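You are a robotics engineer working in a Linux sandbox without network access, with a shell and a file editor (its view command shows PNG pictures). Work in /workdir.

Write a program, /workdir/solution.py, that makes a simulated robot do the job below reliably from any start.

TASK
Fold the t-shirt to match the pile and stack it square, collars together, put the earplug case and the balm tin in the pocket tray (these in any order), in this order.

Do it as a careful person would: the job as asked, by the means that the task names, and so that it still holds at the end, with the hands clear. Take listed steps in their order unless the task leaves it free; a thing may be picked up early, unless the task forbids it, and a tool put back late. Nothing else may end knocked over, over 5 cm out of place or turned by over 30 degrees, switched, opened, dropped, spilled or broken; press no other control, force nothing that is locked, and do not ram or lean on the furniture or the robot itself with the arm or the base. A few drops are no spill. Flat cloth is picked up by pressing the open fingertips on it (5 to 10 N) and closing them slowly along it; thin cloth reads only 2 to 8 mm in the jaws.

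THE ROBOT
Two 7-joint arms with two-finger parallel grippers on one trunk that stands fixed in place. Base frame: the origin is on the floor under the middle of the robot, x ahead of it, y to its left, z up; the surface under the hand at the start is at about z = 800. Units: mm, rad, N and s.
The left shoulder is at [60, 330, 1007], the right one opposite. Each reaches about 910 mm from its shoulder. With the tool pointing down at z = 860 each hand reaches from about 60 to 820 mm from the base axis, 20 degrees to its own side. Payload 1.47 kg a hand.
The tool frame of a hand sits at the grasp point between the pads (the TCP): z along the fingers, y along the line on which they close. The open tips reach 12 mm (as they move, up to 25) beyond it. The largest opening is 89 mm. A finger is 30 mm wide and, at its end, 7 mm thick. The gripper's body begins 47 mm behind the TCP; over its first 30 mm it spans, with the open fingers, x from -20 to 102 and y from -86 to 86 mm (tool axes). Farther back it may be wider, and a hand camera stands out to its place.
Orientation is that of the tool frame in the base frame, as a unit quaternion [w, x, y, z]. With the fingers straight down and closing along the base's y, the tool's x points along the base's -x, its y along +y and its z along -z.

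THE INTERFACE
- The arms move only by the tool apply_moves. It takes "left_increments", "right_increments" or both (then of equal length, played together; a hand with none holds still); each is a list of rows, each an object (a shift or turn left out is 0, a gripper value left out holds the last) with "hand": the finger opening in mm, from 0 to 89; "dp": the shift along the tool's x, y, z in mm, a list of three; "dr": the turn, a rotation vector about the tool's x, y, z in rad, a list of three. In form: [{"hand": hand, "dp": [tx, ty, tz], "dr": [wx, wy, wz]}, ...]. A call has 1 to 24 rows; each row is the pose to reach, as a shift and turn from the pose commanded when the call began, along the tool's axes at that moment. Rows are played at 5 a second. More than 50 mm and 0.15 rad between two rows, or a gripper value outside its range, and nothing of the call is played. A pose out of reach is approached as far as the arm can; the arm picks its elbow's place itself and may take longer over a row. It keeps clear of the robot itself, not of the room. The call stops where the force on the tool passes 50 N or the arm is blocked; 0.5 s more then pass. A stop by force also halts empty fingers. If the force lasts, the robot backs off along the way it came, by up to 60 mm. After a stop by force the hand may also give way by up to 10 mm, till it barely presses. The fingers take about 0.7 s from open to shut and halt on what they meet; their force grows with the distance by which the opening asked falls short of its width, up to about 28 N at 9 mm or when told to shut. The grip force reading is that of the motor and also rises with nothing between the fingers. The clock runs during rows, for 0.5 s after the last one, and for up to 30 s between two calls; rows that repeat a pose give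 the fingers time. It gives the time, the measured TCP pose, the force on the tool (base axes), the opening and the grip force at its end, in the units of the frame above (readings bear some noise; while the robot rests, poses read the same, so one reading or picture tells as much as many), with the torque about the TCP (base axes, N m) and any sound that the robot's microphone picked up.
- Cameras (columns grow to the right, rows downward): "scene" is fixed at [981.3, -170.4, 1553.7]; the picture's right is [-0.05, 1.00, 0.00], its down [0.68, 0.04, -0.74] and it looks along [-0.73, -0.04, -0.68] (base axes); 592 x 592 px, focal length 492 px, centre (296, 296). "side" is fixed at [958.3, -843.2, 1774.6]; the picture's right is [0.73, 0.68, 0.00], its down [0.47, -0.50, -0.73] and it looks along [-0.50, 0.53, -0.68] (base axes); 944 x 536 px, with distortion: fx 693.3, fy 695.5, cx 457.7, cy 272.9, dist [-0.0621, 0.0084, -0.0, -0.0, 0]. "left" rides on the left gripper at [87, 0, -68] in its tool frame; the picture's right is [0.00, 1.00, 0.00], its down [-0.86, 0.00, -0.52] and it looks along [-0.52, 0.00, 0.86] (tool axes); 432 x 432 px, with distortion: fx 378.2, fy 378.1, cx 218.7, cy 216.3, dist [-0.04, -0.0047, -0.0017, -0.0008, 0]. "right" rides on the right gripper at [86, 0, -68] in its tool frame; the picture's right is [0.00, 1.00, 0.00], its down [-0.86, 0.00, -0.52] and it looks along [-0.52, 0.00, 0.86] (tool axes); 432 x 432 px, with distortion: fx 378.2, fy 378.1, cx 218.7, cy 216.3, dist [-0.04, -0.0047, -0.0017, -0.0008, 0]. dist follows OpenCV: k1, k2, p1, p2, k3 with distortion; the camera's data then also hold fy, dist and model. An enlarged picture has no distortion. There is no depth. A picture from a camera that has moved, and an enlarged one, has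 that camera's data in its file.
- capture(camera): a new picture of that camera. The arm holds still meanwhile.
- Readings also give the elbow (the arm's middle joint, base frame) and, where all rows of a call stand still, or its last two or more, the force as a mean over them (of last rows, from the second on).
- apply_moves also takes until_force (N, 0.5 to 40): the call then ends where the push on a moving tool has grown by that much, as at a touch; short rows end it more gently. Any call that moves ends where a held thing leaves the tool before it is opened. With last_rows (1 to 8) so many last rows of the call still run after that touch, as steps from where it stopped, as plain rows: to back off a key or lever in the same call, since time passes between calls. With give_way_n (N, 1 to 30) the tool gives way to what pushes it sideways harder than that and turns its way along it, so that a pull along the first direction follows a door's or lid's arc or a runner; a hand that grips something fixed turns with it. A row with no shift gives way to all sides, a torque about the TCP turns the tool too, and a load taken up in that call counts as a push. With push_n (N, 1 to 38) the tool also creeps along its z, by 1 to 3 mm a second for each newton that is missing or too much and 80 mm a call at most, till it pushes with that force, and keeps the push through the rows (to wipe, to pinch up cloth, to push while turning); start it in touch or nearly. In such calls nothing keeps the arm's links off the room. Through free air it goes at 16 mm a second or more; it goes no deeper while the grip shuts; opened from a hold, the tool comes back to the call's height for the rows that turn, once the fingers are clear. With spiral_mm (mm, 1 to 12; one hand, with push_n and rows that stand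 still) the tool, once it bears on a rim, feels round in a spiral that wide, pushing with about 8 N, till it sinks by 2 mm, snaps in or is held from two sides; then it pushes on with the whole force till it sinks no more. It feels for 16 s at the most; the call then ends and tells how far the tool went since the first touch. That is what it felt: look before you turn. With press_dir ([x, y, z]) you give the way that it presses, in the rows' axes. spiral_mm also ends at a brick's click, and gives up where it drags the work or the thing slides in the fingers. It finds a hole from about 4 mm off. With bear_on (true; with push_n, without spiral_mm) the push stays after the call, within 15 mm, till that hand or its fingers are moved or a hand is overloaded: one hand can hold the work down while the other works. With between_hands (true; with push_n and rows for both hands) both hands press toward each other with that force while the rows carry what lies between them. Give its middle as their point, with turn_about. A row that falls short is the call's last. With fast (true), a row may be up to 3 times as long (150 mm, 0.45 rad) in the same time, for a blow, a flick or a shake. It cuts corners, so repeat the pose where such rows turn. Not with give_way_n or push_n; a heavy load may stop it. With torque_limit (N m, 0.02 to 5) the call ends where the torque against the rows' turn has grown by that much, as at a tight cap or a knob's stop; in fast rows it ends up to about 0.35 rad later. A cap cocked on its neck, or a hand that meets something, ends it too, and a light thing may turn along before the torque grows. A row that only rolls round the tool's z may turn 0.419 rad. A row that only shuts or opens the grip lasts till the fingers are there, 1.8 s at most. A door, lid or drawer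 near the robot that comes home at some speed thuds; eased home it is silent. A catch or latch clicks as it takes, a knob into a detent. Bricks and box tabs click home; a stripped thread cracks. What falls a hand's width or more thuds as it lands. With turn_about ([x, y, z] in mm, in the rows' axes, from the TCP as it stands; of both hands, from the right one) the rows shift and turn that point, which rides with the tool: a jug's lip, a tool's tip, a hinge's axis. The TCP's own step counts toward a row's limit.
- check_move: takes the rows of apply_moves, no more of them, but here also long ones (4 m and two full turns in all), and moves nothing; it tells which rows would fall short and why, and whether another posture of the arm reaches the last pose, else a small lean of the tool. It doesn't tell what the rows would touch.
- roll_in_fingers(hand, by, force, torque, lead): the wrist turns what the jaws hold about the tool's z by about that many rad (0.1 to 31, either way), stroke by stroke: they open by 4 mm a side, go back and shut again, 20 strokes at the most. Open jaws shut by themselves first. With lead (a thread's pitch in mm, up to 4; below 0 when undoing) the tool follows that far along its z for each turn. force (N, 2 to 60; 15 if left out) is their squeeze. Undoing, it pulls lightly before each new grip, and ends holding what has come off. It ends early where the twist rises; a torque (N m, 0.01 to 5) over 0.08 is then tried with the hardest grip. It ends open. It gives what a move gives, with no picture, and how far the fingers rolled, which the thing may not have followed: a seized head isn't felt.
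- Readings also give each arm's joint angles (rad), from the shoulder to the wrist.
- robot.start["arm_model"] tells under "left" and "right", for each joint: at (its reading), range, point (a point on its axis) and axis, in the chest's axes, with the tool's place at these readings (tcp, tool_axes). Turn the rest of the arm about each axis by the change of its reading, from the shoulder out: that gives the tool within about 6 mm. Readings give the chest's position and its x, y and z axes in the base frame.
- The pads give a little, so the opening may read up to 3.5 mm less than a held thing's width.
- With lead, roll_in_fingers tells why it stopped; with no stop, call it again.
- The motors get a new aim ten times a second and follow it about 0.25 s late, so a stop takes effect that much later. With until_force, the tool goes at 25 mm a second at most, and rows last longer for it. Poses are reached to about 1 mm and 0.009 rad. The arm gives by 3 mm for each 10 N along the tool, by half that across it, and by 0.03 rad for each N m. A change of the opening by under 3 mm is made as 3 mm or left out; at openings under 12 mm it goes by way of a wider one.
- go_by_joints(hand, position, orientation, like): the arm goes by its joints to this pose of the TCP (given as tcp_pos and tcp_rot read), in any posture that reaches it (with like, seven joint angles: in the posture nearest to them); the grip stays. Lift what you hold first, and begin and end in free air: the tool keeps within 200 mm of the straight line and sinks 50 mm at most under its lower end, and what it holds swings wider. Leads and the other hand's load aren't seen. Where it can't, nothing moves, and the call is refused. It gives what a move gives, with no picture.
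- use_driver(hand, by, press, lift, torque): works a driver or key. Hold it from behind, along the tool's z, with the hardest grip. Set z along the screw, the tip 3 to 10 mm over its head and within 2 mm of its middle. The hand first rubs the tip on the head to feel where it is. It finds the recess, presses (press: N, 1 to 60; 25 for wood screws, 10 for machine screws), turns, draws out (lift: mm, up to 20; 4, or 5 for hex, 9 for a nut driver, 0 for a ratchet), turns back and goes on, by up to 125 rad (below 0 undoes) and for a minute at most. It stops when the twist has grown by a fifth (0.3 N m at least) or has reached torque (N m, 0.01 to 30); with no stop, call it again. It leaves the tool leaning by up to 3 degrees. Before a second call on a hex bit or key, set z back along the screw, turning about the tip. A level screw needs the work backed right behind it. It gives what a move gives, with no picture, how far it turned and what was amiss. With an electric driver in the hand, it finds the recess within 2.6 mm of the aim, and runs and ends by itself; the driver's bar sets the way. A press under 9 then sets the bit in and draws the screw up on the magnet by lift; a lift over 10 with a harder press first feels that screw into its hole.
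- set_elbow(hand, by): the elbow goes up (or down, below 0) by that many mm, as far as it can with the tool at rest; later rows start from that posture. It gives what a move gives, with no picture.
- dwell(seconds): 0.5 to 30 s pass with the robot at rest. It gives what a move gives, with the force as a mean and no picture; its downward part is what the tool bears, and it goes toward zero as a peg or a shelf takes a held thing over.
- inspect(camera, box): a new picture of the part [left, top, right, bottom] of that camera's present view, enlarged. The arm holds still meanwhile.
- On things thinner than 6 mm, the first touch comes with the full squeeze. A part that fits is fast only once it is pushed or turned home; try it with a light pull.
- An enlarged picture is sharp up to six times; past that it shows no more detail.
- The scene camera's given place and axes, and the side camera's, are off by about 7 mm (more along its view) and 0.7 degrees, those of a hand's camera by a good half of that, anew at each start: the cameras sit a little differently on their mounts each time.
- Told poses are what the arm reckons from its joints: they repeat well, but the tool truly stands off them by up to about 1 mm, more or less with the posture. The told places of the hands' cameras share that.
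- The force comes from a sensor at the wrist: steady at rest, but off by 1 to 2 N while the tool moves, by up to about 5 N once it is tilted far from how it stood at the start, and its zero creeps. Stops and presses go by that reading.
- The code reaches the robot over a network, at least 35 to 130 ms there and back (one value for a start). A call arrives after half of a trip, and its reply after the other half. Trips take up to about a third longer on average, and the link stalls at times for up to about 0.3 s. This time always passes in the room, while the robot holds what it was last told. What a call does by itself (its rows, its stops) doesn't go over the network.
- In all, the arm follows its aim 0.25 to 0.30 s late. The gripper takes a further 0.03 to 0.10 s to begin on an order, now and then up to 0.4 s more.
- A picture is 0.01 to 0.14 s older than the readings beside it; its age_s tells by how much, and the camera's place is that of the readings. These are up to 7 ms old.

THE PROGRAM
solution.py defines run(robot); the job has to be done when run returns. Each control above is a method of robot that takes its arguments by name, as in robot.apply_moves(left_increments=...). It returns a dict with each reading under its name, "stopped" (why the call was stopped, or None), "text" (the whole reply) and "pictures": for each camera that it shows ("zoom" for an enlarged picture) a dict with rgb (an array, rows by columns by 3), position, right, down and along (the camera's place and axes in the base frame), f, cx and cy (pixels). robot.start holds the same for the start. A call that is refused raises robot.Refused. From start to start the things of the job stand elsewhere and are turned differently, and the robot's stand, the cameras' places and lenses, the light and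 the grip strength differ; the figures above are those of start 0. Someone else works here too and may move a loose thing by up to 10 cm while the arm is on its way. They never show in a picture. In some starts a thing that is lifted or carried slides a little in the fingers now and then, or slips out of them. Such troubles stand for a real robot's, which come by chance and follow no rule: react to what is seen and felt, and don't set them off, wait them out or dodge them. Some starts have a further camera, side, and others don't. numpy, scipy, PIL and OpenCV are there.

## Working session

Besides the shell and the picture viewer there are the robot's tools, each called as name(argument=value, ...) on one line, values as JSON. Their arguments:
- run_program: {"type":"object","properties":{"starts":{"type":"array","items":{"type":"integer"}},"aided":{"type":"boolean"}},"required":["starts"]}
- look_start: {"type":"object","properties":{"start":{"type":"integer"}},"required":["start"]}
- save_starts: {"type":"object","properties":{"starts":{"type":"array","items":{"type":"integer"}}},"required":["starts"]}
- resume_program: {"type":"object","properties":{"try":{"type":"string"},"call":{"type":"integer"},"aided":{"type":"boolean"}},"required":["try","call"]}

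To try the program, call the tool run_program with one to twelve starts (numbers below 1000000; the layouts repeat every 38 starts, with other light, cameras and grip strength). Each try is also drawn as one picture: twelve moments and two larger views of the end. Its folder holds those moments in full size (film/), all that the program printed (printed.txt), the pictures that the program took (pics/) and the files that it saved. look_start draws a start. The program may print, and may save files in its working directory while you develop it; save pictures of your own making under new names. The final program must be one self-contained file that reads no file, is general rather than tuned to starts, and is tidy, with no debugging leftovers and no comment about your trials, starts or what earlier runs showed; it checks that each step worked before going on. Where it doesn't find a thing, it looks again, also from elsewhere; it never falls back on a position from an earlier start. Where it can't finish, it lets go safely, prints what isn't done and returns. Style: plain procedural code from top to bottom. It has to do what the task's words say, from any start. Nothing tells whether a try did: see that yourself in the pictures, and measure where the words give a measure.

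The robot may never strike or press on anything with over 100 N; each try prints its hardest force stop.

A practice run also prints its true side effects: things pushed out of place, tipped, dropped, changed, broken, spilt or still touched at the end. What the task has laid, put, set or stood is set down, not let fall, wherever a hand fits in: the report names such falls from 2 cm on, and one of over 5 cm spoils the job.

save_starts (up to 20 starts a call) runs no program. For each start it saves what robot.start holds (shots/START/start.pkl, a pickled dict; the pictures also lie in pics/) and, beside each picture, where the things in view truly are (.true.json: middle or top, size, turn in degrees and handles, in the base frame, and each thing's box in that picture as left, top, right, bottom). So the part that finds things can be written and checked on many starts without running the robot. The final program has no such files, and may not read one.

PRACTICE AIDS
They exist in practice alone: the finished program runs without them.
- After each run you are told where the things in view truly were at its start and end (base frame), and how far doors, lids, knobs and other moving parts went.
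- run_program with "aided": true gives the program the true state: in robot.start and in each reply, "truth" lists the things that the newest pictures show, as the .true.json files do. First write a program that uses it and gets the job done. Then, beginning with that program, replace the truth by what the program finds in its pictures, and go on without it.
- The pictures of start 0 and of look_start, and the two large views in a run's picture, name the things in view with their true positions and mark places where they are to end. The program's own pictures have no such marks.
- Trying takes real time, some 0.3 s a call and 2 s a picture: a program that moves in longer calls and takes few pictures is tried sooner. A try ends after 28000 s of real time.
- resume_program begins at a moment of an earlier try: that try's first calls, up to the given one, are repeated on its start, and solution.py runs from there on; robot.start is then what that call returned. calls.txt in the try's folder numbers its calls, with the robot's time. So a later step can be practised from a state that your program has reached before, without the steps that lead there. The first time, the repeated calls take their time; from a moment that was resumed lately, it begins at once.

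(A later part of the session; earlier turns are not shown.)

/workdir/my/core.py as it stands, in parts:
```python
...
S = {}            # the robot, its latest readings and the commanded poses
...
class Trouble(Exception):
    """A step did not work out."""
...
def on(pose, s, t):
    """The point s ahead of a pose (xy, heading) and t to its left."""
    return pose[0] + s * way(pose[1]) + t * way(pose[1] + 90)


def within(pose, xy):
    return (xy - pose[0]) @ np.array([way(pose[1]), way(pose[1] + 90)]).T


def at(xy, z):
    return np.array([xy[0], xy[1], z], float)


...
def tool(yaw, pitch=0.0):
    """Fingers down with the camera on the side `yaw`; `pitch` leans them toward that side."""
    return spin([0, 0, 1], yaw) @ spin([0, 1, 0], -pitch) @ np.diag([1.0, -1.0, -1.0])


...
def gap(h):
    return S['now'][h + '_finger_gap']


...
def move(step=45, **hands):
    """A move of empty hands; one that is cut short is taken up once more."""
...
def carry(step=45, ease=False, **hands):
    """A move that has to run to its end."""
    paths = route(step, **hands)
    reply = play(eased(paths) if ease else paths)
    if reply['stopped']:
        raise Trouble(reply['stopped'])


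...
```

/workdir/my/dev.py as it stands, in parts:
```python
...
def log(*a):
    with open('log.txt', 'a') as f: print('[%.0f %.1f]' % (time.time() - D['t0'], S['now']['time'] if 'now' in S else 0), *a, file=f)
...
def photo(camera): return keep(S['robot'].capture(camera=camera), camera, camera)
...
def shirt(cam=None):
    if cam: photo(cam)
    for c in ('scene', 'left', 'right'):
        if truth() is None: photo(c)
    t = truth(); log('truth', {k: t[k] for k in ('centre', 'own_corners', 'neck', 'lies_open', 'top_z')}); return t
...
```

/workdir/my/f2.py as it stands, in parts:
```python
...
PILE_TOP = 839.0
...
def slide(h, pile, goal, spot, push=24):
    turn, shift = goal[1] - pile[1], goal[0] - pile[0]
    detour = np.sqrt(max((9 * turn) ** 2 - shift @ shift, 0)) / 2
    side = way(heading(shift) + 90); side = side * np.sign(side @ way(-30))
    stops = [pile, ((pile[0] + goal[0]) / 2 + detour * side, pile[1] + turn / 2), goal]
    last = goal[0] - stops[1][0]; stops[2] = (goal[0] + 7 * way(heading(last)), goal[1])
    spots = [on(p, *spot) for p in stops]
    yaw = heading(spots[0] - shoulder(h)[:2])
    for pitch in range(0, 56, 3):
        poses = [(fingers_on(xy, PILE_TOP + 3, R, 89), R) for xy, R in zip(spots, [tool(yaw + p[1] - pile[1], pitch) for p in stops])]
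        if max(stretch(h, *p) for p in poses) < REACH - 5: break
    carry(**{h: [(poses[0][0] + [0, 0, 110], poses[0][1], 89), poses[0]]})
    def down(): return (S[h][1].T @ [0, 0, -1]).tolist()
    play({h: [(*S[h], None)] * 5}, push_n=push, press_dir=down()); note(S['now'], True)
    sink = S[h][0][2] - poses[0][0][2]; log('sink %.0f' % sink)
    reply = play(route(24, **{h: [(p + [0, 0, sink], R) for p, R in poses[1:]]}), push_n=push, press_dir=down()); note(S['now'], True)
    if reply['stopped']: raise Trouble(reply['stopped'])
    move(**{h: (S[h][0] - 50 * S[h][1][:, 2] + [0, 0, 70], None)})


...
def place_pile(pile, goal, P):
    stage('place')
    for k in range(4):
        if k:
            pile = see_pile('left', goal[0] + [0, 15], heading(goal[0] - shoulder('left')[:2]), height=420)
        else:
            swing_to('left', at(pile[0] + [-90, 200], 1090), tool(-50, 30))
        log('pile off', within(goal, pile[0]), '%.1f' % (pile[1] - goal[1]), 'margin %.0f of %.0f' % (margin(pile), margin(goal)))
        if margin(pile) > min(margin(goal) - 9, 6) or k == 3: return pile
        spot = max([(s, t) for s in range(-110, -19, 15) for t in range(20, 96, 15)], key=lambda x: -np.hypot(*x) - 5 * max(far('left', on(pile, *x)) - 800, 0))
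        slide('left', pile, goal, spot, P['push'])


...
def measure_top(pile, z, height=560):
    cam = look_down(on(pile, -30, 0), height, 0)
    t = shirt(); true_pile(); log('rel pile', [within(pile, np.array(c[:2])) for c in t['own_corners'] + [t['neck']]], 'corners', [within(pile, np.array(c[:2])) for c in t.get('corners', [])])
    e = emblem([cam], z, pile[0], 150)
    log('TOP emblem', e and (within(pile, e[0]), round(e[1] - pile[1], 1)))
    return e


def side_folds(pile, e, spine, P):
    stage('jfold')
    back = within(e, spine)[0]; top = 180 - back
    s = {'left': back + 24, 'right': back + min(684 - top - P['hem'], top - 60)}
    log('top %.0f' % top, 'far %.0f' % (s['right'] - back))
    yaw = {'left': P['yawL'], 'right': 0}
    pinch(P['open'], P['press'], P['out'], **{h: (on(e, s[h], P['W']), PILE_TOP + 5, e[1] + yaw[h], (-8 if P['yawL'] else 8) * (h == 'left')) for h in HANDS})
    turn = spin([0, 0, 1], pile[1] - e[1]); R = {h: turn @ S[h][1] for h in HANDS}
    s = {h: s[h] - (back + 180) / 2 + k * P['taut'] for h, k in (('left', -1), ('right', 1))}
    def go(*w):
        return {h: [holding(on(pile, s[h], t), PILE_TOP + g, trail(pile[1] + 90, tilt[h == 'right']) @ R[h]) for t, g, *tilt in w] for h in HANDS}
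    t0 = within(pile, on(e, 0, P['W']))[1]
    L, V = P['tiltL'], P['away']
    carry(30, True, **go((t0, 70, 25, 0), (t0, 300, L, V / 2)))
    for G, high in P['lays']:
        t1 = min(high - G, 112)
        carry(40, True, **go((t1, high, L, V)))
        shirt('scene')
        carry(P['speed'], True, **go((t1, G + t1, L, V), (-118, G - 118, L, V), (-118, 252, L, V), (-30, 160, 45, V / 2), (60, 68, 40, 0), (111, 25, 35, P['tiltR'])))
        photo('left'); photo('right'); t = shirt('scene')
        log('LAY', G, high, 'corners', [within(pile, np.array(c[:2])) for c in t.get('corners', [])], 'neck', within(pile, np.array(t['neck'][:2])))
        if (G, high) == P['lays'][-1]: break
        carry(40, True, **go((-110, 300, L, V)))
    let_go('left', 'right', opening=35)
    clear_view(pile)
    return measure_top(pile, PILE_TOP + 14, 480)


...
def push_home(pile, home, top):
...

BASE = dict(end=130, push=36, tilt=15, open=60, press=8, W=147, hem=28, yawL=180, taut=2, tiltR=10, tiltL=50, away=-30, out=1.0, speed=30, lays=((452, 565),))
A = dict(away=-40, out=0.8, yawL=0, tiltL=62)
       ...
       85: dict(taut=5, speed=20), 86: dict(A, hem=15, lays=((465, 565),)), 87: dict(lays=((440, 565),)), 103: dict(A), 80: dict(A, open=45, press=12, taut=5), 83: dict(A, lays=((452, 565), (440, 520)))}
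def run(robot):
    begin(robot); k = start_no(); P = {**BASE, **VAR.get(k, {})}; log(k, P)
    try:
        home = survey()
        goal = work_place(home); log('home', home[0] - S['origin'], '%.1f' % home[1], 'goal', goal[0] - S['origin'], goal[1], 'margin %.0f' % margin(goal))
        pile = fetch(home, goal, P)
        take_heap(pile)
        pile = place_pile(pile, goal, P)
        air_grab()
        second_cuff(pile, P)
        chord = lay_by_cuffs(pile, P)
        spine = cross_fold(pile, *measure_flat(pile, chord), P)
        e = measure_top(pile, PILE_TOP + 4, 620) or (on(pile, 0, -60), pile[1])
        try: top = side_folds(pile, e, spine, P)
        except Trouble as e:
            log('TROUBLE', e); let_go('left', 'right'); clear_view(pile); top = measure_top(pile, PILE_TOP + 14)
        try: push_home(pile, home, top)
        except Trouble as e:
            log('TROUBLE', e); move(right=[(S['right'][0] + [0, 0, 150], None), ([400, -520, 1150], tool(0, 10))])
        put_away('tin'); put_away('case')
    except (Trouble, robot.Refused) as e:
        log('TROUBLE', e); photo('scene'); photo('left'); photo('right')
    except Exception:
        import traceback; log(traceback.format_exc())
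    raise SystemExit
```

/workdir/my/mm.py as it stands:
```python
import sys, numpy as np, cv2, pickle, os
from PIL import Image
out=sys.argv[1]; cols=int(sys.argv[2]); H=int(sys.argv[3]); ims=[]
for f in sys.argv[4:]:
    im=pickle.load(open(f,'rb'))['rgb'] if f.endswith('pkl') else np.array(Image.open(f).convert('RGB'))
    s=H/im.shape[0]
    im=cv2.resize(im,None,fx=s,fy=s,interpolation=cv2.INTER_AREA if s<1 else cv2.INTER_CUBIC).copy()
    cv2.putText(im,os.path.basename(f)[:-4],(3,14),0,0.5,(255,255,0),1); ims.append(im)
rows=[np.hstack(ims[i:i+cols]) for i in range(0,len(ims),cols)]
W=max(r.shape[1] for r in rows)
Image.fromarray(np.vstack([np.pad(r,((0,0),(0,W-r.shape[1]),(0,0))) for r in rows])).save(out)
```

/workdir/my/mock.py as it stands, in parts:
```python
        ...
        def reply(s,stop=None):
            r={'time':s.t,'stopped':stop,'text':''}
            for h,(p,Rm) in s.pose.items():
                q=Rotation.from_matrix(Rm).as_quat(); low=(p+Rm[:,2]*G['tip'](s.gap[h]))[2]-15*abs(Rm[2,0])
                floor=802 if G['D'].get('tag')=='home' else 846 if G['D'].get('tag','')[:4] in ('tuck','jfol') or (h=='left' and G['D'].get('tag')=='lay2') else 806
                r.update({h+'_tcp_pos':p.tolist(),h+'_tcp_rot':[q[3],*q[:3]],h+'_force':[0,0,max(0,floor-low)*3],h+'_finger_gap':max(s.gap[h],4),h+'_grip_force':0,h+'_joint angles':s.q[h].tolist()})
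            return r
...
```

View /workdir/my/v.png

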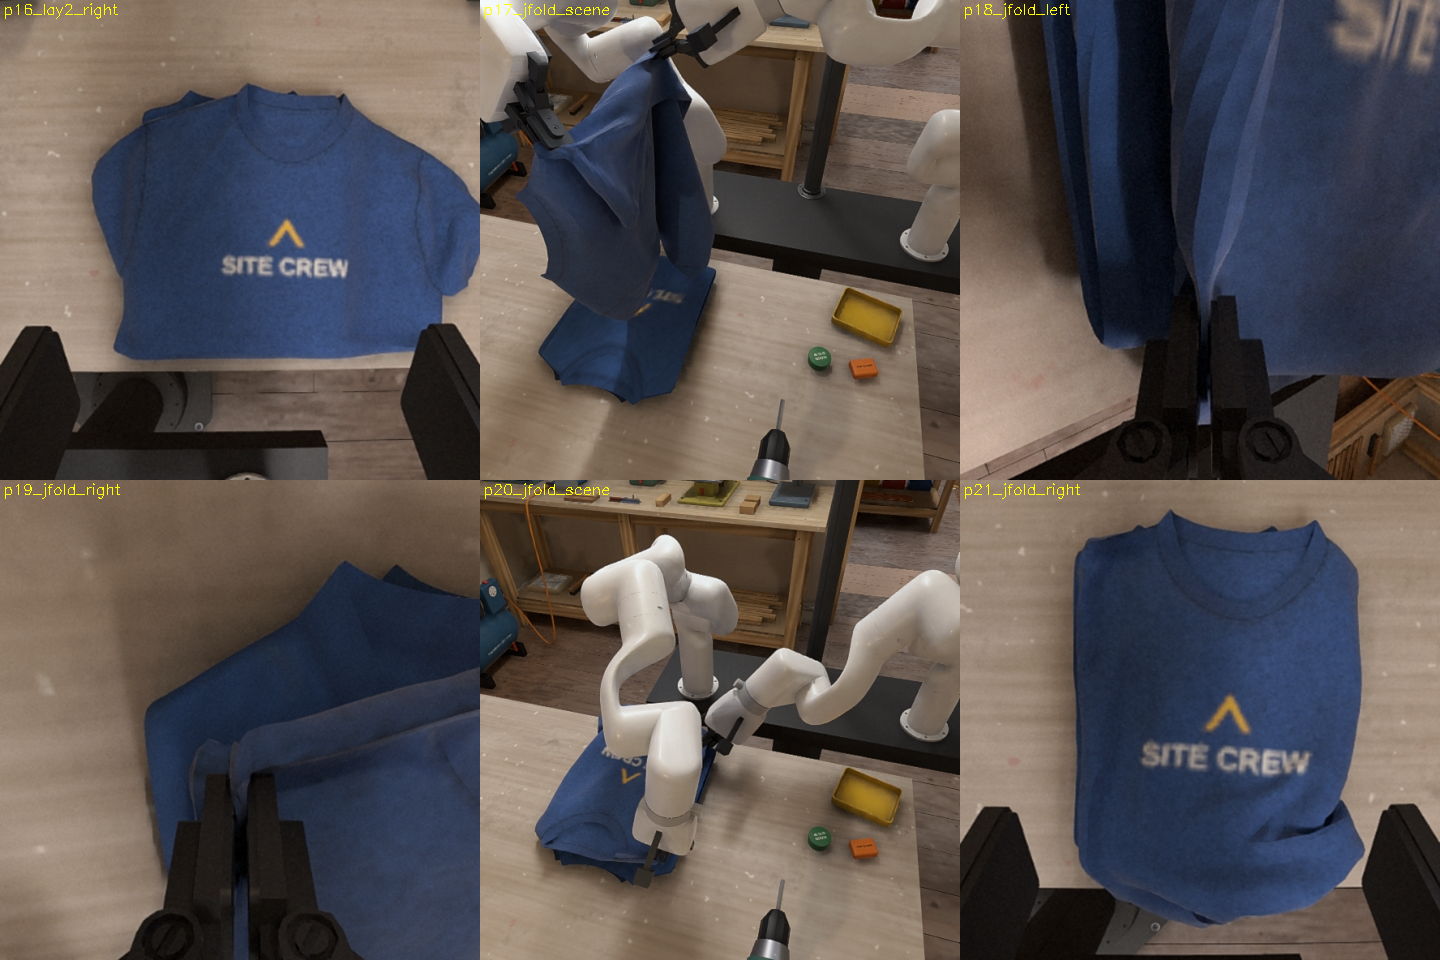

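```bash
cd /workdir; python3 - <<'E'
import pickle,glob,re,numpy as np
np.set_printoptions(precision=0,suppress=True,linewidth=200)
for k in (38,42,46,47,52,62):
    L=open(f'runs/011_start{k}/log.txt').read(); L=L[L.index('===== jp'):]
    m=re.findall(r'pinch (left|right) \[\s*([-\d.]+)\s+([-\d.]+)\] 806.0 ridge (-?\d+)',L)[:2]
    print(k,m)
    for f in sorted(glob.glob(f'runs/011_start{k}/p1[1235]_*.pkl')):
        c=pickle.load(open(f,'rb')); t=[x for x in c['truth'] or [] if x['name'].startswith('blue')]
        r=c['readings']
        if t: print('  ',f[-18:-4],'hem',np.array(t[0]['own_corners'][0]),np.array(t[0]['own_corners'][1]),'L',np.array(r['left_tcp_pos']),r['left_finger_gap'],'R',np.array(r['right_tcp_pos']),r['right_finger_gap'])
E
python3 my/mm.py my/v.png 3 480 runs/011_start{38,47,52,62,46,42}/p12_jp_scene.pkl
```

```text
38 [('left', '291.', '-164.', '11'), ('right', '502.', '-122.', '11')]
   p11_lay2_right hem [456. -57. 804.] [ 554. -493.  806.] L [ 380.  299. 1120.] 88.8 R [ 551. -271. 1336.] 88.8
   8/p12_jp_scene hem [ 501. -177.  868.] [ 552. -476.  806.] L [ 302. -227.  927.] 6.7 R [ 517. -201.  948.] 7.2
   8/p13_jp_scene hem [ 462. -417. 1009.] [ 503. -280.  809.] L [ 260. -389. 1089.] 6.7 R [ 468. -444. 1091.] 7.2
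   p15_drag_right hem [ 524. -209.  806.] [ 506. -271.  801.] L [ 380.  299. 1119.] 88.8 R [ 352. -282. 1217.] 88.8
42 [('left', '355.', '-153.', '9'), ('right', '568.', '-121.', '9')]
   p11_lay2_right hem [517. -47. 802.] [ 617. -496.  802.] L [275. -98. 902.] 44.6 R [ 592. -272. 1339.] 88.6
   2/p12_jp_scene hem [ 557. -173.  825.] [ 621. -490.  805.] L [ 363. -204.  907.] 6.8 R [ 577. -180.  918.] 5.0
   2/p13_jp_scene hem [ 501. -390.  997.] [ 550. -254.  804.] L [ 312. -355. 1092.] 6.5 R [ 518. -411. 1091.] 5.0
   p15_drag_right hem [ 563. -196.  805.] [ 550. -247.  801.] L [ 382.  299. 1120.] 88.9 R [ 397. -264. 1216.] 88.6
46 [('left', '383.', '-314.', '10'), ('right', '609.', '-276.', '10')]
   p11_lay2_right hem [ 606. -186.  802.] [ 690. -640.  803.] L [ 382.  300. 1120.] 88.7 R [ 618. -422. 1336.] 88.7
   6/p12_jp_scene hem [ 669. -374. 1213.] [ 648. -375.  927.] L [ 403. -318. 1305.] 4.8 R [ 624. -378. 1305.] 7.1
   6/p13_jp_scene hem [ 631. -444. 1083.] [ 599. -418.  814.] L [ 386. -382. 1201.] 4.8 R [ 604. -453. 1185.] 7.1
   p15_drag_right hem [ 652. -349.  807.] [ 594. -422.  801.] L [ 380.  300. 1118.] 88.7 R [ 445. -385. 1217.] 88.4
47 [('left', '585.', '-115.', '33'), ('right', '399.', '-237.', '33')]
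   p11_lay2_right hem [524. -27. 802.] [ 799. -404.  807.] L [ 382.  301. 1119.] 88.9 R [ 639. -259. 1334.] 88.5
   7/p12_jp_scene hem [ 544. -210. 1189.] [ 564. -195.  959.] L [ 539. -186. 1304.] 6.8 R [ 499. -405. 1305.] 6.1
   7/p13_jp_scene hem [ 718. -231.  978.] [ 638. -182.  802.] L [ 712. -217. 1089.] 6.8 R [ 671. -435. 1090.] 6.1
   p15_drag_right hem [ 540. -161.  817.] [ 624. -174.  802.] L [ 381.  300. 1118.] 88.9 R [ 459. -265. 1217.] 88.9
52 [('left', '498.', '-36.', '40'), ('right', '325.', '-181.', '40')]
   p11_lay2_right hem [425.  38. 802.] [ 733. -297.  802.] L [ 380.  299. 1119.] 88.9 R [ 575. -202. 1339.] 88.9
   2/p12_jp_scene hem [ 497. -213. 1196.] [ 503. -183.  941.] L [ 505. -197. 1306.] 6.2 R [ 394. -395. 1306.] 7.0
   2/p13_jp_scene hem [ 650. -298.  990.] [ 565. -226.  825.] L [ 658. -286. 1092.] 6.2 R [ 546. -483. 1090.] 7.0
   p15_drag_right hem [ 517. -209.  821.] [ 557. -225.  815.] L [ 380.  299. 1119.] 88.9 R [ 403. -281. 1216.] 88.9
62 [('left', '376.', '-249.', '9'), ('right', '594.', '-215.', '9')]
   p11_lay2_right hem [ 569. -126.  801.] [ 645. -566.  802.] L [ 381.  299. 1120.] 88.7 R [ 591. -371. 1339.] 88.7
   2/p12_jp_scene hem [ 587. -340. 1189.] [ 571. -255.  934.] L [ 356. -287. 1303.] 5.1 R [ 568. -343. 1306.] 4.8
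   2/p13_jp_scene hem [ 527. -519.  967.] [ 536. -354.  841.] L [ 307. -470. 1090.] 4.8 R [ 519. -527. 1091.] 4.8
   p15_drag_right hem [ 581. -337.  815.] [ 543. -327.  811.] L [ 381.  300. 1120.] 88.7 R [ 397. -354. 1217.] 88.7
```

```bash
cd /workdir; python3 - <<'E'
f=open('/workdir/my/f2.py').read()
f=f.replace("    if reply['stopped']: raise Trouble(reply['stopped'])\n    move(**{h: (S[h][0] - 50","    move(**{h: (S[h][0] - 50")
f=f.replace("slide('left', pile, goal, spot, P['push'])","slide('left', pile, goal, spot, 22)")
f=f.replace("min(684 - top - P['hem'], top - 60)","P['far'] + 360 - max(top, 350)")
f=f.replace("(111, 25, 35, P['tiltR'])","(P['last'], 25, 35, P['tiltR'])").replace("(60, 68, 40, 0)","(P['last'] - 55, 72, 40, 0)").replace("(-30, 160, 45, V / 2)","(-25, 168, 45, V / 2)").replace("(-118, 252, L, V)","(-118, 262, L, V)")
f=f.replace("        photo('left'); photo('right'); t = shirt('scene')\n        log('LAY', G, high, 'corners', [within(pile, np.array(c[:2])) for c in t.get('corners', [])], 'neck', within(pile, np.array(t['neck'][:2])))\n","")
f=f.replace("        shirt('scene')\n        carry(P['speed']","        t = shirt('scene'); log('HANG', [np.r_[within(pile, np.array(c[:2])), c[2] - PILE_TOP] for c in t['own_corners']], 'gaps', gap('left'), gap('right'))\n        carry(P['speed']")
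f=f.replace("    return measure_top(pile, PILE_TOP + 14, 480)","    top = measure_top(pile, PILE_TOP + 14, 480)\n    move(right=(at(on(pile, -40, -300), 1000), tool(pile[1] + 80, 40), 89)); photo('right')\n    return top")
a=f.index("BASE = dict"); b=f.index("def run(")
f=f[:a]+'''BASE = dict(end=130, push=36, tilt=15, open=60, press=8, W=147, far=265, last=130, yawL=0, taut=2, tiltR=10, tiltL=62, away=-40, out=0.8, speed=30, lays=((465, 565),), home=False)
VAR = {76: dict(far=250), 77: dict(far=280), 78: dict(open=75), 81: dict(press=12), 82: dict(lays=((465, 500),)), 84: dict(far=280, press=12, open=75),
       85: dict(taut=6, far=250, lays=((450, 565),)), 86: dict(far=290, press=12), 87: dict(lays=((480, 565),), open=75, far=250), 103: dict(home=True), 80: dict(far=280, open=75, lays=((450, 500),)), 83: dict(taut=6, press=12, speed=20)}
'''+f[b:]
f=f.replace("        try: push_home(pile, home, top)","        if not P['home']: raise SystemExit\n        try: push_home(pile, home, top)")
open('/workdir/my/f2.py','w').write(f)
E
cat my/core.py my/dev.py my/things.py my/f2.py > solution.py
t() { python3 my/mock.py solution.py $1 2>&1 | grep -v "^$" | cut -c1-170; }
(t "76 78 86" > /tmp/a.txt & t "77 84 87" > /tmp/b.txt; wait); cat /tmp/a.txt /tmp/b.txt
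```

```text
76 (737, -40) t=184 home': False} 
   ('jfold', 'arms') 27 j7-fore2 at [ 371. -242.  922.] [ 596. -230.  920.] q [-0.5, 0.4, 0.8, 1.8, -0.3, 1.1, 0.4]  
78 (687, -40) t=184 home': False} 
   ('jfold', 'arms') 25 j7-fore2 at [ 349. -244.  918.] [ 586. -207.  916.] q [-0.5, 0.4, 0.8, 1.8, -0.3, 1.1, 0.3]  
86 (737, -190) t=194 home': False} 
   ('jfold', 'drill right') 14 at [ 616. -245.  907.]  
77 (737, -90) t=184 home': False} 
   ('jfold', 'drill right') 35 at [ 627. -187.  882.]  
84 (837, -190) t=184 home': False}  
87 (787, -190) t=192 home': False} 
   ('jfold', 'arms') 19 j7-fore2 at [ 341. -283.  918.] [ 566. -283.  916.] q [-0.7, 0.3, 0.8, 2.0, -0.2, 1.0, 0.3]  
```

```bash
cd /workdir; sed -i 's/tiltR=10, tiltL=62/tiltR=4, tiltL=62/; s/out=0.8, speed/out=0.9, speed/' my/f2.py; cat my/core.py my/dev.py my/things.py my/f2.py > solution.py; python3 -c "import ast;ast.parse(open('solution.py').read())"
```

```text
(no output)
```

run_program(starts=[76,77,78,80,81,82,83,84,85,86,87,103], aided=true)

```text
start 76: the program ran to its end; ended at 55 s after 34 calls; force stops 1, the hardest at 50 N; side effects: none; picture: runs/018_start76/film.png
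truly, at the start (base frame, mm): blue crew t-shirt middle [480.0, -499.0, 845.0], its own corners (two of the hem, then the upper outer ends) [[373.0, -510.0, 808.0], [492.0, -492.0, 801.0], [379.0, -567.0, 801.0], [406.0, -442.0, 801.0]], the middle of its top edge [609.0, -528.0, 803.0], 11% lying open; earplug case middle [461.0, 128.0, 810.0], turned -61.0 degrees; pocket tray top [355.0, 95.0, 804.0], turned -97.0 degrees; balm tin middle [456.0, 17.0, 810.0], turned -90.0 degrees; pocket tray middle [355.0, 95.0, 812.0], turned -97.0 degrees; drill driver chuck middle [737.0, -40.0, 1007.0], turned to -0.0 degrees (shut 0.0, open 360.0)
truly, at the end (base frame, mm): blue crew t-shirt middle [480.0, -499.0, 845.0], its own corners (two of the hem, then the upper outer ends) [[373.0, -510.0, 808.0], [492.0, -492.0, 801.0], [379.0, -567.0, 801.0], [406.0, -442.0, 801.0]], the middle of its top edge [609.0, -528.0, 803.0], 11% lying open; earplug case middle [461.0, 128.0, 810.0], turned -61.0 degrees; pocket tray top [355.0, 95.0, 804.0], turned -97.0 degrees; balm tin middle [456.0, 17.0, 810.0], turned -90.0 degrees; drill driver chuck middle [737.0, -40.0, 1007.0], turned to -0.0 degrees (shut 0.0, open 360.0)
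truly, parts that move: drill driver chuck turns from 0 (shut) to 360 (open) degrees: -0 at the start, -0 to -0 on the way, -0 at the end; glue gun trigger slides from 0 (shut) to 12 (open) mm: -0 at the start, -0 to -0 on the way, -0 at the end; glue gun switch turns from -8 (shut) to 8 (open) degrees: -8 at the start, -8 to -8 on the way, -8 at the end; fluted dowel slides from 0 (shut) to 25 (open) mm: 0 at the start, 0 to 0 on the way, 0 at the end; arbor press ram slides from 0 (shut) to 40 (open) mm: -0 at the start, -0 to -0 on the way, -0 at the end

start 77: the program ran to its end; ended at 217 s after 104 calls; force stops 0; side effects: crew pile was pushed out of place; picture: runs/018_start77/film.png
truly, at the start (base frame, mm): blue crew t-shirt middle [462.0, -534.0, 845.0], its own corners (two of the hem, then the upper outer ends) [[354.0, -541.0, 808.0], [473.0, -527.0, 801.0], [358.0, -598.0, 801.0], [390.0, -473.0, 801.0]], the middle of its top edge [589.0, -567.0, 803.0], 12% lying open; earplug case middle [458.0, 48.0, 810.0], turned -88.0 degrees; pocket tray top [370.0, 14.0, 804.0], turned -88.0 degrees; balm tin middle [483.0, -41.0, 810.0], turned -97.0 degrees; pocket tray middle [370.0, 14.0, 812.0], turned -88.0 degrees; drill driver chuck middle [737.0, -90.0, 1007.0], turned to -0.0 degrees (shut 0.0, open 360.0)
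truly, at the end (base frame, mm): blue crew t-shirt middle [506.0, -332.0, 854.0], its own corners (two of the hem, then the upper outer ends) [[631.0, -276.0, 841.0], [599.0, -336.0, 841.0], [566.0, -327.0, 840.0], [587.0, -349.0, 852.0]], the middle of its top edge [697.0, -308.0, 841.0], 32% lying open; earplug case middle [458.0, 48.0, 810.0], turned -88.0 degrees; pocket tray top [370.0, 14.0, 804.0], turned -88.0 degrees; balm tin middle [483.0, -41.0, 810.0], turned -97.0 degrees; pocket tray middle [370.0, 14.0, 812.0], turned -88.0 degrees; folded crew t-shirt middle [532.0, -313.0, 829.0], turned -87.0 degrees; folded crew t-shirt middle [537.0, -320.0, 809.0], turned -90.0 degrees; arbor press ram middle [875.0, -830.0, 990.0], slid to -0.0 (shut 0.0, open 40.0); drill driver chuck middle [737.0, -90.0, 1007.0], turned to -0.0 degrees (shut 0.0, open 360.0); fluted dowel middle [875.0, -830.0, 882.0], slid to 0.0 (shut 0.0, open 25.0); dowel joint block middle [875.0, -830.0, 850.0], turned -90.0 degrees
truly, parts that move: drill driver chuck turns from 0 (shut) to 360 (open) degrees: -0 at the start, -0 to -0 on the way, -0 at the end; glue gun trigger slides from 0 (shut) to 12 (open) mm: -0 at the start, -0 to -0 on the way, -0 at the end; glue gun switch turns from -8 (shut) to 8 (open) degrees: -8 at the start, -8 to -8 on the way, -8 at the end; fluted dowel slides from 0 (shut) to 25 (open) mm: 0 at the start, 0 to 0 on the way, 0 at the end; drill driver trigger slides from 0 (shut) to 8 (open) mm: -0 at the start, -0 to -0 on the way, -0 at the end; drill driver battery release button slides from 0 (shut) to 4 (open) mm: -0 at the start, -0 to -0 on the way, -0 at the end; drill driver direction switch slides from 0 (shut) to 8 (open) mm: 0 at the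 start, 0 to 0 on the way, 0 at the end; arbor press ram slides from 0 (shut) to 40 (open) mm: -0 at the start, -0 to -0 on the way, -0 at the end

start 78: the program ran to its end; ended at 205 s after 100 calls; force stops 0; side effects: crew pile was pushed out of place; picture: runs/018_start78/film.png
truly, at the start (base frame, mm): blue crew t-shirt middle [347.0, -491.0, 845.0], its own corners (two of the hem, then the upper outer ends) [[240.0, -500.0, 808.0], [359.0, -485.0, 801.0], [244.0, -556.0, 802.0], [275.0, -432.0, 801.0]], the middle of its top edge [475.0, -524.0, 803.0], 11% lying open; earplug case middle [455.0, 133.0, 810.0], turned -73.0 degrees; pocket tray top [316.0, 116.0, 804.0], turned -84.0 degrees; balm tin middle [427.0, 25.0, 810.0], turned -95.0 degrees; pocket tray middle [316.0, 116.0, 812.0], turned -84.0 degrees; drill driver chuck middle [687.0, -40.0, 1007.0], turned to -0.0 degrees (shut 0.0, open 360.0)
truly, at the end (base frame, mm): blue crew t-shirt middle [495.0, -304.0, 851.0], its own corners (two of the hem, then the upper outer ends) [[587.0, -228.0, 851.0], [630.0, -357.0, 843.0], [564.0, -278.0, 840.0], [565.0, -313.0, 845.0]], the middle of its top edge [685.0, -260.0, 841.0], 33% lying open; earplug case middle [455.0, 133.0, 810.0], turned -73.0 degrees; pocket tray top [316.0, 116.0, 804.0], turned -84.0 degrees; balm tin middle [427.0, 25.0, 810.0], turned -95.0 degrees; pocket tray middle [316.0, 116.0, 812.0], turned -84.0 degrees; folded crew t-shirt middle [522.0, -308.0, 809.0], turned -83.0 degrees; arbor press ram middle [825.0, -780.0, 990.0], slid to -0.0 (shut 0.0, open 40.0); folded crew t-shirt middle [520.0, -297.0, 829.0], turned -81.0 degrees; drill driver chuck middle [687.0, -40.0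, 1007.0], turned to -0.0 degrees (shut 0.0, open 360.0); fluted dowel middle [825.0, -780.0, 882.0], slid to 0.0 (shut 0.0, open 25.0); dowel joint block middle [825.0, -780.0, 850.0], turned -90.0 degrees; drill driver trigger middle [782.0, -40.0, 959.0], slid to -0.0 (shut 0.0, open 8.0)
truly, parts that move: drill driver chuck turns from 0 (shut) to 360 (open) degrees: -0 at the start, -0 to -0 on the way, -0 at the end; glue gun trigger slides from 0 (shut) to 12 (open) mm: -0 at the start, -0 to -0 on the way, -0 at the end; glue gun switch turns from -8 (shut) to 8 (open) degrees: -8 at the start, -8 to -8 on the way, -8 at the end; fluted dowel slides from 0 (shut) to 25 (open) mm: 0 at the start, 0 to 0 on the way, 0 at the end; drill driver trigger slides from 0 (shut) to 8 (open) mm: -0 at the start, -0 to -0 on the way, -0 at the end; drill driver battery release button slides from 0 (shut) to 4 (open) mm: -0 at the start, -0 to -0 on the way, -0 at the end; drill driver direction switch slides from 0 (shut) to 8 (open) mm: 0 at the start, 0 to 0 on the way, 0 at the end; arbor press ram slides from 0 (shut) to 40 (open) mm: -0 at the start, -0 to -0 on the way, -0 at the end

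start 80: the program ran to its end; ended at 214 s after 102 calls; force stops 0; side effects: crew pile was pushed out of place; picture: runs/018_start80/film.png
truly, at the start (base frame, mm): blue crew t-shirt middle [438.0, -509.0, 845.0], its own corners (two of the hem, then the upper outer ends) [[331.0, -518.0, 808.0], [450.0, -503.0, 801.0], [335.0, -573.0, 802.0], [366.0, -450.0, 801.0]], the middle of its top edge [566.0, -542.0, 803.0], 11% lying open; earplug case middle [560.0, 136.0, 810.0], turned -92.0 degrees; pocket tray top [423.0, 128.0, 804.0], turned -79.0 degrees; balm tin middle [545.0, 31.0, 810.0], turned -116.0 degrees; pocket tray middle [423.0, 128.0, 812.0], turned -79.0 degrees; drill driver chuck middle [787.0, -40.0, 1007.0], turned to -0.0 degrees (shut 0.0, open 360.0)
truly, at the end (base frame, mm): blue crew t-shirt middle [496.0, -261.0, 853.0], its own corners (two of the hem, then the upper outer ends) [[603.0, -223.0, 851.0], [572.0, -260.0, 842.0], [541.0, -247.0, 840.0], [577.0, -275.0, 852.0]], the middle of its top edge [699.0, -271.0, 841.0], 33% lying open; earplug case middle [560.0, 136.0, 810.0], turned -92.0 degrees; pocket tray top [423.0, 128.0, 804.0], turned -79.0 degrees; balm tin middle [545.0, 31.0, 810.0], turned -116.0 degrees; pocket tray middle [423.0, 128.0, 812.0], turned -79.0 degrees; folded crew t-shirt middle [545.0, -285.0, 809.0], turned -96.0 degrees; folded crew t-shirt middle [542.0, -255.0, 829.0], turned -93.0 degrees; drill driver chuck middle [787.0, -40.0, 1007.0], turned to -0.0 degrees (shut 0.0, open 360.0)
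truly, parts that move: drill driver chuck turns from 0 (shut) to 360 (open) degrees: -0 at the start, -0 to -0 on the way, -0 at the end; drill driver battery release button slides from 0 (shut) to 4 (open) mm: -0 at the start, -0 to -0 on the way, -0 at the end; drill driver trigger slides from 0 (shut) to 8 (open) mm: -0 at the start, -0 to -0 on the way, -0 at the end; drill driver direction switch slides from 0 (shut) to 8 (open) mm: 0 at the start, 0 to 0 on the way, 0 at the end; fluted dowel slides from 0 (shut) to 25 (open) mm: 0 at the start, 0 to 0 on the way, 0 at the end; arbor press ram slides from 0 (shut) to 40 (open) mm: -0 at the start, -0 to -0 on the way, -0 at the end

start 81: the program ran to its end; ended at 201 s after 94 calls; force stops 0; side effects: crew pile was pushed out of place; picture: runs/018_start81/film.png
truly, at the start (base frame, mm): blue crew t-shirt middle [501.0, -472.0, 845.0], its own corners (two of the hem, then the upper outer ends) [[395.0, -491.0, 808.0], [512.0, -464.0, 801.0], [405.0, -546.0, 801.0], [423.0, -420.0, 801.0]], the middle of its top edge [631.0, -491.0, 803.0], 12% lying open; earplug case middle [525.0, 161.0, 810.0], turned -68.0 degrees; pocket tray top [398.0, 164.0, 804.0], turned -106.0 degrees; balm tin middle [526.0, 74.0, 810.0], turned -64.0 degrees; pocket tray middle [398.0, 164.0, 812.0], turned -106.0 degrees; drill driver chuck middle [787.0, 10.0, 1007.0], turned to -0.0 degrees (shut 0.0, open 360.0)
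truly, at the end (base frame, mm): blue crew t-shirt middle [493.0, -331.0, 853.0], its own corners (two of the hem, then the upper outer ends) [[582.0, -312.0, 856.0], [573.0, -360.0, 848.0], [562.0, -332.0, 840.0], [580.0, -349.0, 853.0]], the middle of its top edge [695.0, -330.0, 841.0], 32% lying open; earplug case middle [525.0, 161.0, 810.0], turned -68.0 degrees; pocket tray top [398.0, 164.0, 804.0], turned -106.0 degrees; balm tin middle [526.0, 74.0, 810.0], turned -64.0 degrees; pocket tray middle [398.0, 164.0, 812.0], turned -106.0 degrees; folded crew t-shirt middle [538.0, -351.0, 809.0], turned -94.0 degrees; folded crew t-shirt middle [537.0, -322.0, 829.0], turned -91.0 degrees; drill driver chuck middle [787.0, 10.0, 1007.0], turned to -0.0 degrees (shut 0.0, open 360.0); arbor press ram middle [925.0, -730.0, 990.0], slid to -0.0 (shut 0.0, open 40.0)
truly, parts that move: drill driver chuck turns from 0 (shut) to 360 (open) degrees: -0 at the start, -0 to -0 on the way, -0 at the end; drill driver trigger slides from 0 (shut) to 8 (open) mm: -0 at the start, -0 to -0 on the way, -0 at the end; drill driver battery release button slides from 0 (shut) to 4 (open) mm: -0 at the start, -0 to -0 on the way, -0 at the end; drill driver direction switch slides from 0 (shut) to 8 (open) mm: 0 at the start, 0 to 0 on the way, 0 at the end; arbor press ram slides from 0 (shut) to 40 (open) mm: -0 at the start, -0 to -0 on the way, -0 at the end; fluted dowel slides from 0 (shut) to 25 (open) mm: 0 at the start, 0 to 0 on the way, 0 at the end

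start 82: the program ran to its end; ended at 218 s after 104 calls; force stops 0; side effects: crew pile was pushed out of place; picture: runs/018_start82/film.png
truly, at the start (base frame, mm): blue crew t-shirt middle [449.0, -580.0, 845.0], its own corners (two of the hem, then the upper outer ends) [[341.0, -582.0, 808.0], [461.0, -574.0, 801.0], [342.0, -639.0, 801.0], [380.0, -516.0, 801.0]], the middle of its top edge [574.0, -620.0, 803.0], 12% lying open; earplug case middle [480.0, 40.0, 810.0], turned -64.0 degrees; pocket tray top [368.0, -1.0, 804.0], turned -76.0 degrees; balm tin middle [511.0, -108.0, 810.0], turned -71.0 degrees; pocket tray middle [368.0, -1.0, 812.0], turned -76.0 degrees
truly, at the end (base frame, mm): blue crew t-shirt middle [468.0, -349.0, 852.0], its own corners (two of the hem, then the upper outer ends) [[579.0, -309.0, 849.0], [529.0, -334.0, 841.0], [510.0, -343.0, 844.0], [564.0, -358.0, 847.0]], the middle of its top edge [676.0, -356.0, 841.0], 32% lying open; earplug case middle [480.0, 40.0, 810.0], turned -64.0 degrees; pocket tray top [368.0, -1.0, 804.0], turned -76.0 degrees; balm tin middle [511.0, -108.0, 810.0], turned -71.0 degrees; pocket tray middle [368.0, -1.0, 812.0], turned -76.0 degrees; folded crew t-shirt middle [515.0, -369.0, 809.0], turned -93.0 degrees; folded crew t-shirt middle [517.0, -338.0, 829.0], turned -90.0 degrees
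truly, parts that move: drill driver chuck turns from 0 (shut) to 360 (open) degrees: -0 at the start, -0 to -0 on the way, -0 at the end; drill driver trigger slides from 0 (shut) to 8 (open) mm: -0 at the start, -0 to -0 on the way, -0 at the end; drill driver battery release button slides from 0 (shut) to 4 (open) mm: -0 at the start, -0 to -0 on the way, -0 at the end; drill driver direction switch slides from 0 (shut) to 8 (open) mm: 0 at the start, 0 to 0 on the way, 0 at the end

start 83: the program ran to its end; ended at 210 s after 103 calls; force stops 0; side effects: crew pile was pushed out of place; picture: runs/018_start83/film.png
truly, at the start (base frame, mm): blue crew t-shirt middle [476.0, -537.0, 845.0], its own corners (two of the hem, then the upper outer ends) [[368.0, -543.0, 808.0], [487.0, -531.0, 801.0], [371.0, -600.0, 801.0], [405.0, -476.0, 801.0]], the middle of its top edge [602.0, -573.0, 803.0], 11% lying open; earplug case middle [533.0, 87.0, 810.0], turned -85.0 degrees; pocket tray top [411.0, 33.0, 804.0], turned -119.0 degrees; balm tin middle [526.0, -60.0, 810.0], turned -95.0 degrees; pocket tray middle [411.0, 33.0, 812.0], turned -119.0 degrees; drill driver chuck middle [787.0, -90.0, 1007.0], turned to -0.0 degrees (shut 0.0, open 360.0); drill driver trigger middle [882.0, -90.0, 959.0], slid to -0.0 (shut 0.0, open 8.0)
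truly, at the end (base frame, mm): blue crew t-shirt middle [455.0, -339.0, 843.0], its own corners (two of the hem, then the upper outer ends) [[300.0, -454.0, 752.0], [437.0, -306.0, 841.0], [557.0, -324.0, 840.0], [581.0, -345.0, 850.0]], the middle of its top edge [693.0, -308.0, 841.0], 35% lying open; earplug case middle [533.0, 87.0, 810.0], turned -85.0 degrees; pocket tray top [411.0, 33.0, 804.0], turned -119.0 degrees; balm tin middle [526.0, -60.0, 810.0], turned -95.0 degrees; pocket tray middle [411.0, 33.0, 812.0], turned -119.0 degrees; folded crew t-shirt middle [532.0, -311.0, 829.0], turned -87.0 degrees; folded crew t-shirt middle [537.0, -316.0, 809.0], turned -89.0 degrees
truly, parts that move: drill driver chuck turns from 0 (shut) to 360 (open) degrees: -0 at the start, -0 to -0 on the way, -0 at the end; drill driver trigger slides from 0 (shut) to 8 (open) mm: -0 at the start, -0 to -0 on the way, -0 at the end; glue gun trigger slides from 0 (shut) to 12 (open) mm: -0 at the start, -0 to -0 on the way, -0 at the end; glue gun switch turns from -8 (shut) to 8 (open) degrees: -8 at the start, -8 to -8 on the way, -8 at the end; fluted dowel slides from 0 (shut) to 25 (open) mm: 0 at the start, 0 to 0 on the way, 0 at the end; drill driver battery release button slides from 0 (shut) to 4 (open) mm: -0 at the start, -0 to -0 on the way, -0 at the end; drill driver direction switch slides from 0 (shut) to 8 (open) mm: 0 at the start, 0 to 0 on the way, 0 at the end; arbor press ram slides from 0 (shut) to 40 (open) mm: -0 at the start, -0 to -0 on the way, -0 at the end

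start 84: the program ran to its end; ended at 218 s after 107 calls; force stops 0; side effects: crew pile was pushed out of place; picture: runs/018_start84/film.png
truly, at the start (base frame, mm): blue crew t-shirt middle [562.0, -657.0, 845.0], its own corners (two of the hem, then the upper outer ends) [[456.0, -671.0, 808.0], [573.0, -649.0, 801.0], [463.0, -728.0, 801.0], [486.0, -602.0, 801.0]], the middle of its top edge [691.0, -681.0, 803.0], 12% lying open; earplug case middle [593.0, -25.0, 810.0], turned -117.0 degrees; pocket tray top [479.0, -67.0, 804.0], turned -96.0 degrees; balm tin middle [596.0, -161.0, 810.0], turned -68.0 degrees
truly, at the end (base frame, mm): blue crew t-shirt middle [501.0, -360.0, 849.0], its own corners (two of the hem, then the upper outer ends) [[615.0, -312.0, 841.0], [600.0, -425.0, 841.0], [535.0, -372.0, 840.0], [572.0, -356.0, 845.0]], the middle of its top edge [693.0, -358.0, 841.0], 34% lying open; earplug case middle [593.0, -25.0, 810.0], turned -117.0 degrees; pocket tray top [479.0, -67.0, 804.0], turned -96.0 degrees; balm tin middle [596.0, -161.0, 810.0], turned -68.0 degrees; folded crew t-shirt middle [531.0, -353.0, 829.0], turned -90.0 degrees; folded crew t-shirt middle [537.0, -362.0, 809.0], turned -93.0 degrees; pocket tray middle [479.0, -67.0, 812.0], turned -96.0 degrees
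truly, parts that move: drill driver chuck turns from 0 (shut) to 360 (open) degrees: -0 at the start, -0 to -0 on the way, -0 at the end; drill driver battery release button slides from 0 (shut) to 4 (open) mm: -0 at the start, -0 to -0 on the way, -0 at the end; fluted dowel slides from 0 (shut) to 25 (open) mm: 0 at the start, 0 to 0 on the way, 0 at the end; arbor press ram slides from 0 (shut) to 40 (open) mm: -0 at the start, -0 to -0 on the way, -0 at the end

start 85: the program ran to its end; ended at 214 s after 103 calls; force stops 0; side effects: crew pile was pushed out of place; picture: runs/018_start85/film.png
truly, at the start (base frame, mm): blue crew t-shirt middle [536.0, -487.0, 845.0], its own corners (two of the hem, then the upper outer ends) [[428.0, -493.0, 808.0], [547.0, -480.0, 801.0], [431.0, -549.0, 801.0], [464.0, -426.0, 801.0]], the middle of its top edge [662.0, -521.0, 803.0], 11% lying open; earplug case middle [560.0, 103.0, 810.0], turned -61.0 degrees; pocket tray top [441.0, 76.0, 804.0], turned -98.0 degrees; balm tin middle [579.0, -6.0, 810.0], turned -65.0 degrees
truly, at the end (base frame, mm): blue crew t-shirt middle [511.0, -270.0, 856.0], its own corners (two of the hem, then the upper outer ends) [[606.0, -240.0, 853.0], [604.0, -296.0, 847.0], [573.0, -245.0, 840.0], [558.0, -275.0, 850.0]], the middle of its top edge [697.0, -277.0, 841.0], 30% lying open; earplug case middle [560.0, 103.0, 810.0], turned -61.0 degrees; pocket tray top [441.0, 76.0, 804.0], turned -98.0 degrees; balm tin middle [579.0, -6.0, 810.0], turned -65.0 degrees; pocket tray middle [441.0, 76.0, 812.0], turned -98.0 degrees; folded crew t-shirt middle [552.0, -260.0, 829.0], turned -89.0 degrees; folded crew t-shirt middle [559.0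, -268.0, 809.0], turned -92.0 degrees
truly, parts that move: drill driver chuck turns from 0 (shut) to 360 (open) degrees: -0 at the start, -0 to -0 on the way, -0 at the end; drill driver trigger slides from 0 (shut) to 8 (open) mm: -0 at the start, -0 to -0 on the way, -0 at the end; drill driver battery release button slides from 0 (shut) to 4 (open) mm: -0 at the start, -0 to -0 on the way, -0 at the end; drill driver direction switch slides from 0 (shut) to 8 (open) mm: 0 at the start, 0 to 0 on the way, 0 at the end

start 86: the program ran to its end; ended at 221 s after 103 calls; force stops 0; side effects: crew pile was pushed out of place; picture: runs/018_start86/film.png
truly, at the start (base frame, mm): blue crew t-shirt middle [468.0, -648.0, 845.0], its own corners (two of the hem, then the upper outer ends) [[360.0, -654.0, 808.0], [479.0, -641.0, 801.0], [363.0, -711.0, 801.0], [396.0, -587.0, 801.0]], the middle of its top edge [594.0, -682.0, 803.0], 12% lying open; earplug case middle [504.0, -73.0, 810.0], turned -107.0 degrees; pocket tray top [373.0, -54.0, 804.0], turned -78.0 degrees; balm tin middle [506.0, -150.0, 810.0], turned -83.0 degrees; pocket tray middle [373.0, -54.0, 812.0], turned -78.0 degrees
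truly, at the end (base frame, mm): blue crew t-shirt middle [409.0, -398.0, 850.0], its own corners (two of the hem, then the upper outer ends) [[281.0, -466.0, 817.0], [400.0, -379.0, 847.0], [484.0, -361.0, 840.0], [529.0, -387.0, 847.0]], the middle of its top edge [637.0, -369.0, 841.0], 35% lying open; earplug case middle [504.0, -73.0, 810.0], turned -107.0 degrees; pocket tray top [373.0, -54.0, 804.0], turned -78.0 degrees; balm tin middle [506.0, -150.0, 810.0], turned -83.0 degrees; folded crew t-shirt middle [483.0, -363.0, 829.0], turned -89.0 degrees; pocket tray middle [373.0, -54.0, 812.0], turned -78.0 degrees; folded crew t-shirt middle [489.0, -371.0, 809.0], turned -92.0 degrees
truly, parts that move: drill driver chuck turns from 0 (shut) to 360 (open) degrees: -0 at the start, -0 to -0 on the way, -0 at the end; glue gun trigger slides from 0 (shut) to 12 (open) mm: -0 at the start, -0 to -0 on the way, -0 at the end; glue gun switch turns from -8 (shut) to 8 (open) degrees: -8 at the start, -8 to -8 on the way, -8 at the end; fluted dowel slides from 0 (shut) to 25 (open) mm: 0 at the start, 0 to 0 on the way, 0 at the end; drill driver trigger slides from 0 (shut) to 8 (open) mm: -0 at the start, -0 to -0 on the way, -0 at the end; drill driver battery release button slides from 0 (shut) to 4 (open) mm: -0 at the start, -0 to -0 on the way, -0 at the end; drill driver direction switch slides from 0 (shut) to 8 (open) mm: 0 at the start, 0 to 0 on the way, 0 at the end; arbor press ram slides from 0 (shut) to 40 (open) mm: -0 at the start, -0 to -0 on the way, -0 at the end

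start 87: the program ran to its end; ended at 229 s after 108 calls; force stops 0; side effects: crew pile was pushed out of place; picture: runs/018_start87/film.png
truly, at the start (base frame, mm): blue crew t-shirt middle [458.0, -665.0, 845.0], its own corners (two of the hem, then the upper outer ends) [[350.0, -676.0, 808.0], [469.0, -658.0, 801.0], [356.0, -733.0, 801.0], [383.0, -608.0, 801.0]], the middle of its top edge [586.0, -694.0, 803.0], 11% lying open; earplug case middle [520.0, -17.0, 810.0], turned -114.0 degrees; pocket tray top [388.0, -47.0, 804.0], turned -86.0 degrees; balm tin middle [544.0, -158.0, 810.0], turned -115.0 degrees; pocket tray middle [388.0, -47.0, 812.0], turned -86.0 degrees; drill driver chuck middle [787.0, -190.0, 1007.0], turned to -0.0 degrees (shut 0.0, open 360.0)
truly, at the end (base frame, mm): blue crew t-shirt middle [476.0, -376.0, 851.0], its own corners (two of the hem, then the upper outer ends) [[576.0, -313.0, 851.0], [587.0, -461.0, 841.0], [517.0, -405.0, 840.0], [554.0, -352.0, 846.0]], the middle of its top edge [667.0, -378.0, 841.0], 33% lying open; earplug case middle [520.0, -17.0, 810.0], turned -114.0 degrees; pocket tray top [388.0, -47.0, 804.0], turned -86.0 degrees; balm tin middle [544.0, -158.0, 810.0], turned -115.0 degrees; pocket tray middle [388.0, -47.0, 812.0], turned -86.0 degrees; folded crew t-shirt middle [507.0, -368.0, 829.0], turned -90.0 degrees; folded crew t-shirt middle [513.0, -378.0, 809.0], turned -92.0 degrees
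truly, parts that move: drill driver chuck turns from 0 (shut) to 360 (open) degrees: -0 at the start, -0 to -0 on the way, -0 at the end; glue gun trigger slides from 0 (shut) to 12 (open) mm: -0 at the start, -0 to -0 on the way, -0 at the end; glue gun switch turns from -8 (shut) to 8 (open) degrees: -8 at the start, -8 to -8 on the way, -8 at the end; fluted dowel slides from 0 (shut) to 25 (open) mm: 0 at the start, 0 to 0 on the way, 0 at the end; drill driver battery release button slides from 0 (shut) to 4 (open) mm: -0 at the start, -0 to -0 on the way, -0 at the end; drill driver trigger slides from 0 (shut) to 8 (open) mm: -0 at the start, -0 to -0 on the way, -0 at the end; drill driver direction switch slides from 0 (shut) to 8 (open) mm: 0 at the start, 0 to 0 on the way, 0 at the end; arbor press ram slides from 0 (shut) to 40 (open) mm: -0 at the start, -0 to -0 on the way, -0 at the end

start 103: the program ran to its end; ended at 280 s after 148 calls; force stops 0; side effects: none; picture: runs/018_start103/film.png
truly, at the start (base frame, mm): blue crew t-shirt middle [343.0, -437.0, 845.0], its own corners (two of the hem, then the upper outer ends) [[236.0, -446.0, 808.0], [355.0, -430.0, 801.0], [241.0, -503.0, 801.0], [271.0, -378.0, 801.0]], the middle of its top edge [471.0, -468.0, 803.0], 11% lying open; earplug case middle [448.0, 159.0, 810.0], turned -70.0 degrees; pocket tray top [309.0, 125.0, 804.0], turned -76.0 degrees; balm tin middle [451.0, 77.0, 810.0], turned -78.0 degrees; drill driver chuck middle [687.0, 10.0, 1007.0], turned to -0.0 degrees (shut 0.0, open 360.0); pocket tray middle [309.0, 125.0, 812.0], turned -76.0 degrees
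truly, at the end (base frame, mm): blue crew t-shirt middle [441.0, -668.0, 855.0], its own corners (two of the hem, then the upper outer ends) [[535.0, -623.0, 846.0], [526.0, -665.0, 843.0], [503.0, -651.0, 840.0], [528.0, -679.0, 847.0]], the middle of its top edge [639.0, -643.0, 841.0], 31% lying open; earplug case middle [305.0, 155.0, 814.0], turned -76.0 degrees; pocket tray top [310.0, 124.0, 804.0], turned -76.0 degrees; balm tin middle [320.0, 96.0, 814.0], turned -65.0 degrees; pocket tray middle [310.0, 124.0, 812.0], turned -76.0 degrees; folded crew t-shirt middle [478.0, -646.0, 829.0], turned -82.0 degrees; drill driver chuck middle [687.0, 10.0, 1007.0], turned to -0.0 degrees (shut 0.0, open 360.0); folded crew t-shirt middle [482.0, -638.0, 809.0], turned -84.0 degrees
truly, parts that move: drill driver chuck turns from 0 (shut) to 360 (open) degrees: -0 at the start, -0 to -0 on the way, -0 at the end; glue gun trigger slides from 0 (shut) to 12 (open) mm: -0 at the start, -0 to -0 on the way, -0 at the end; glue gun switch turns from -8 (shut) to 8 (open) degrees: -8 at the start, -8 to -8 on the way, -8 at the end; drill driver battery release button slides from 0 (shut) to 4 (open) mm: -0 at the start, -0 to -0 on the way, -0 at the end; fluted dowel slides from 0 (shut) to 25 (open) mm: 0 at the start, 0 to 0 on the way, 0 at the end; arbor press ram slides from 0 (shut) to 40 (open) mm: -0 at the start, -0 to -0 on the way, -0 at the end
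```

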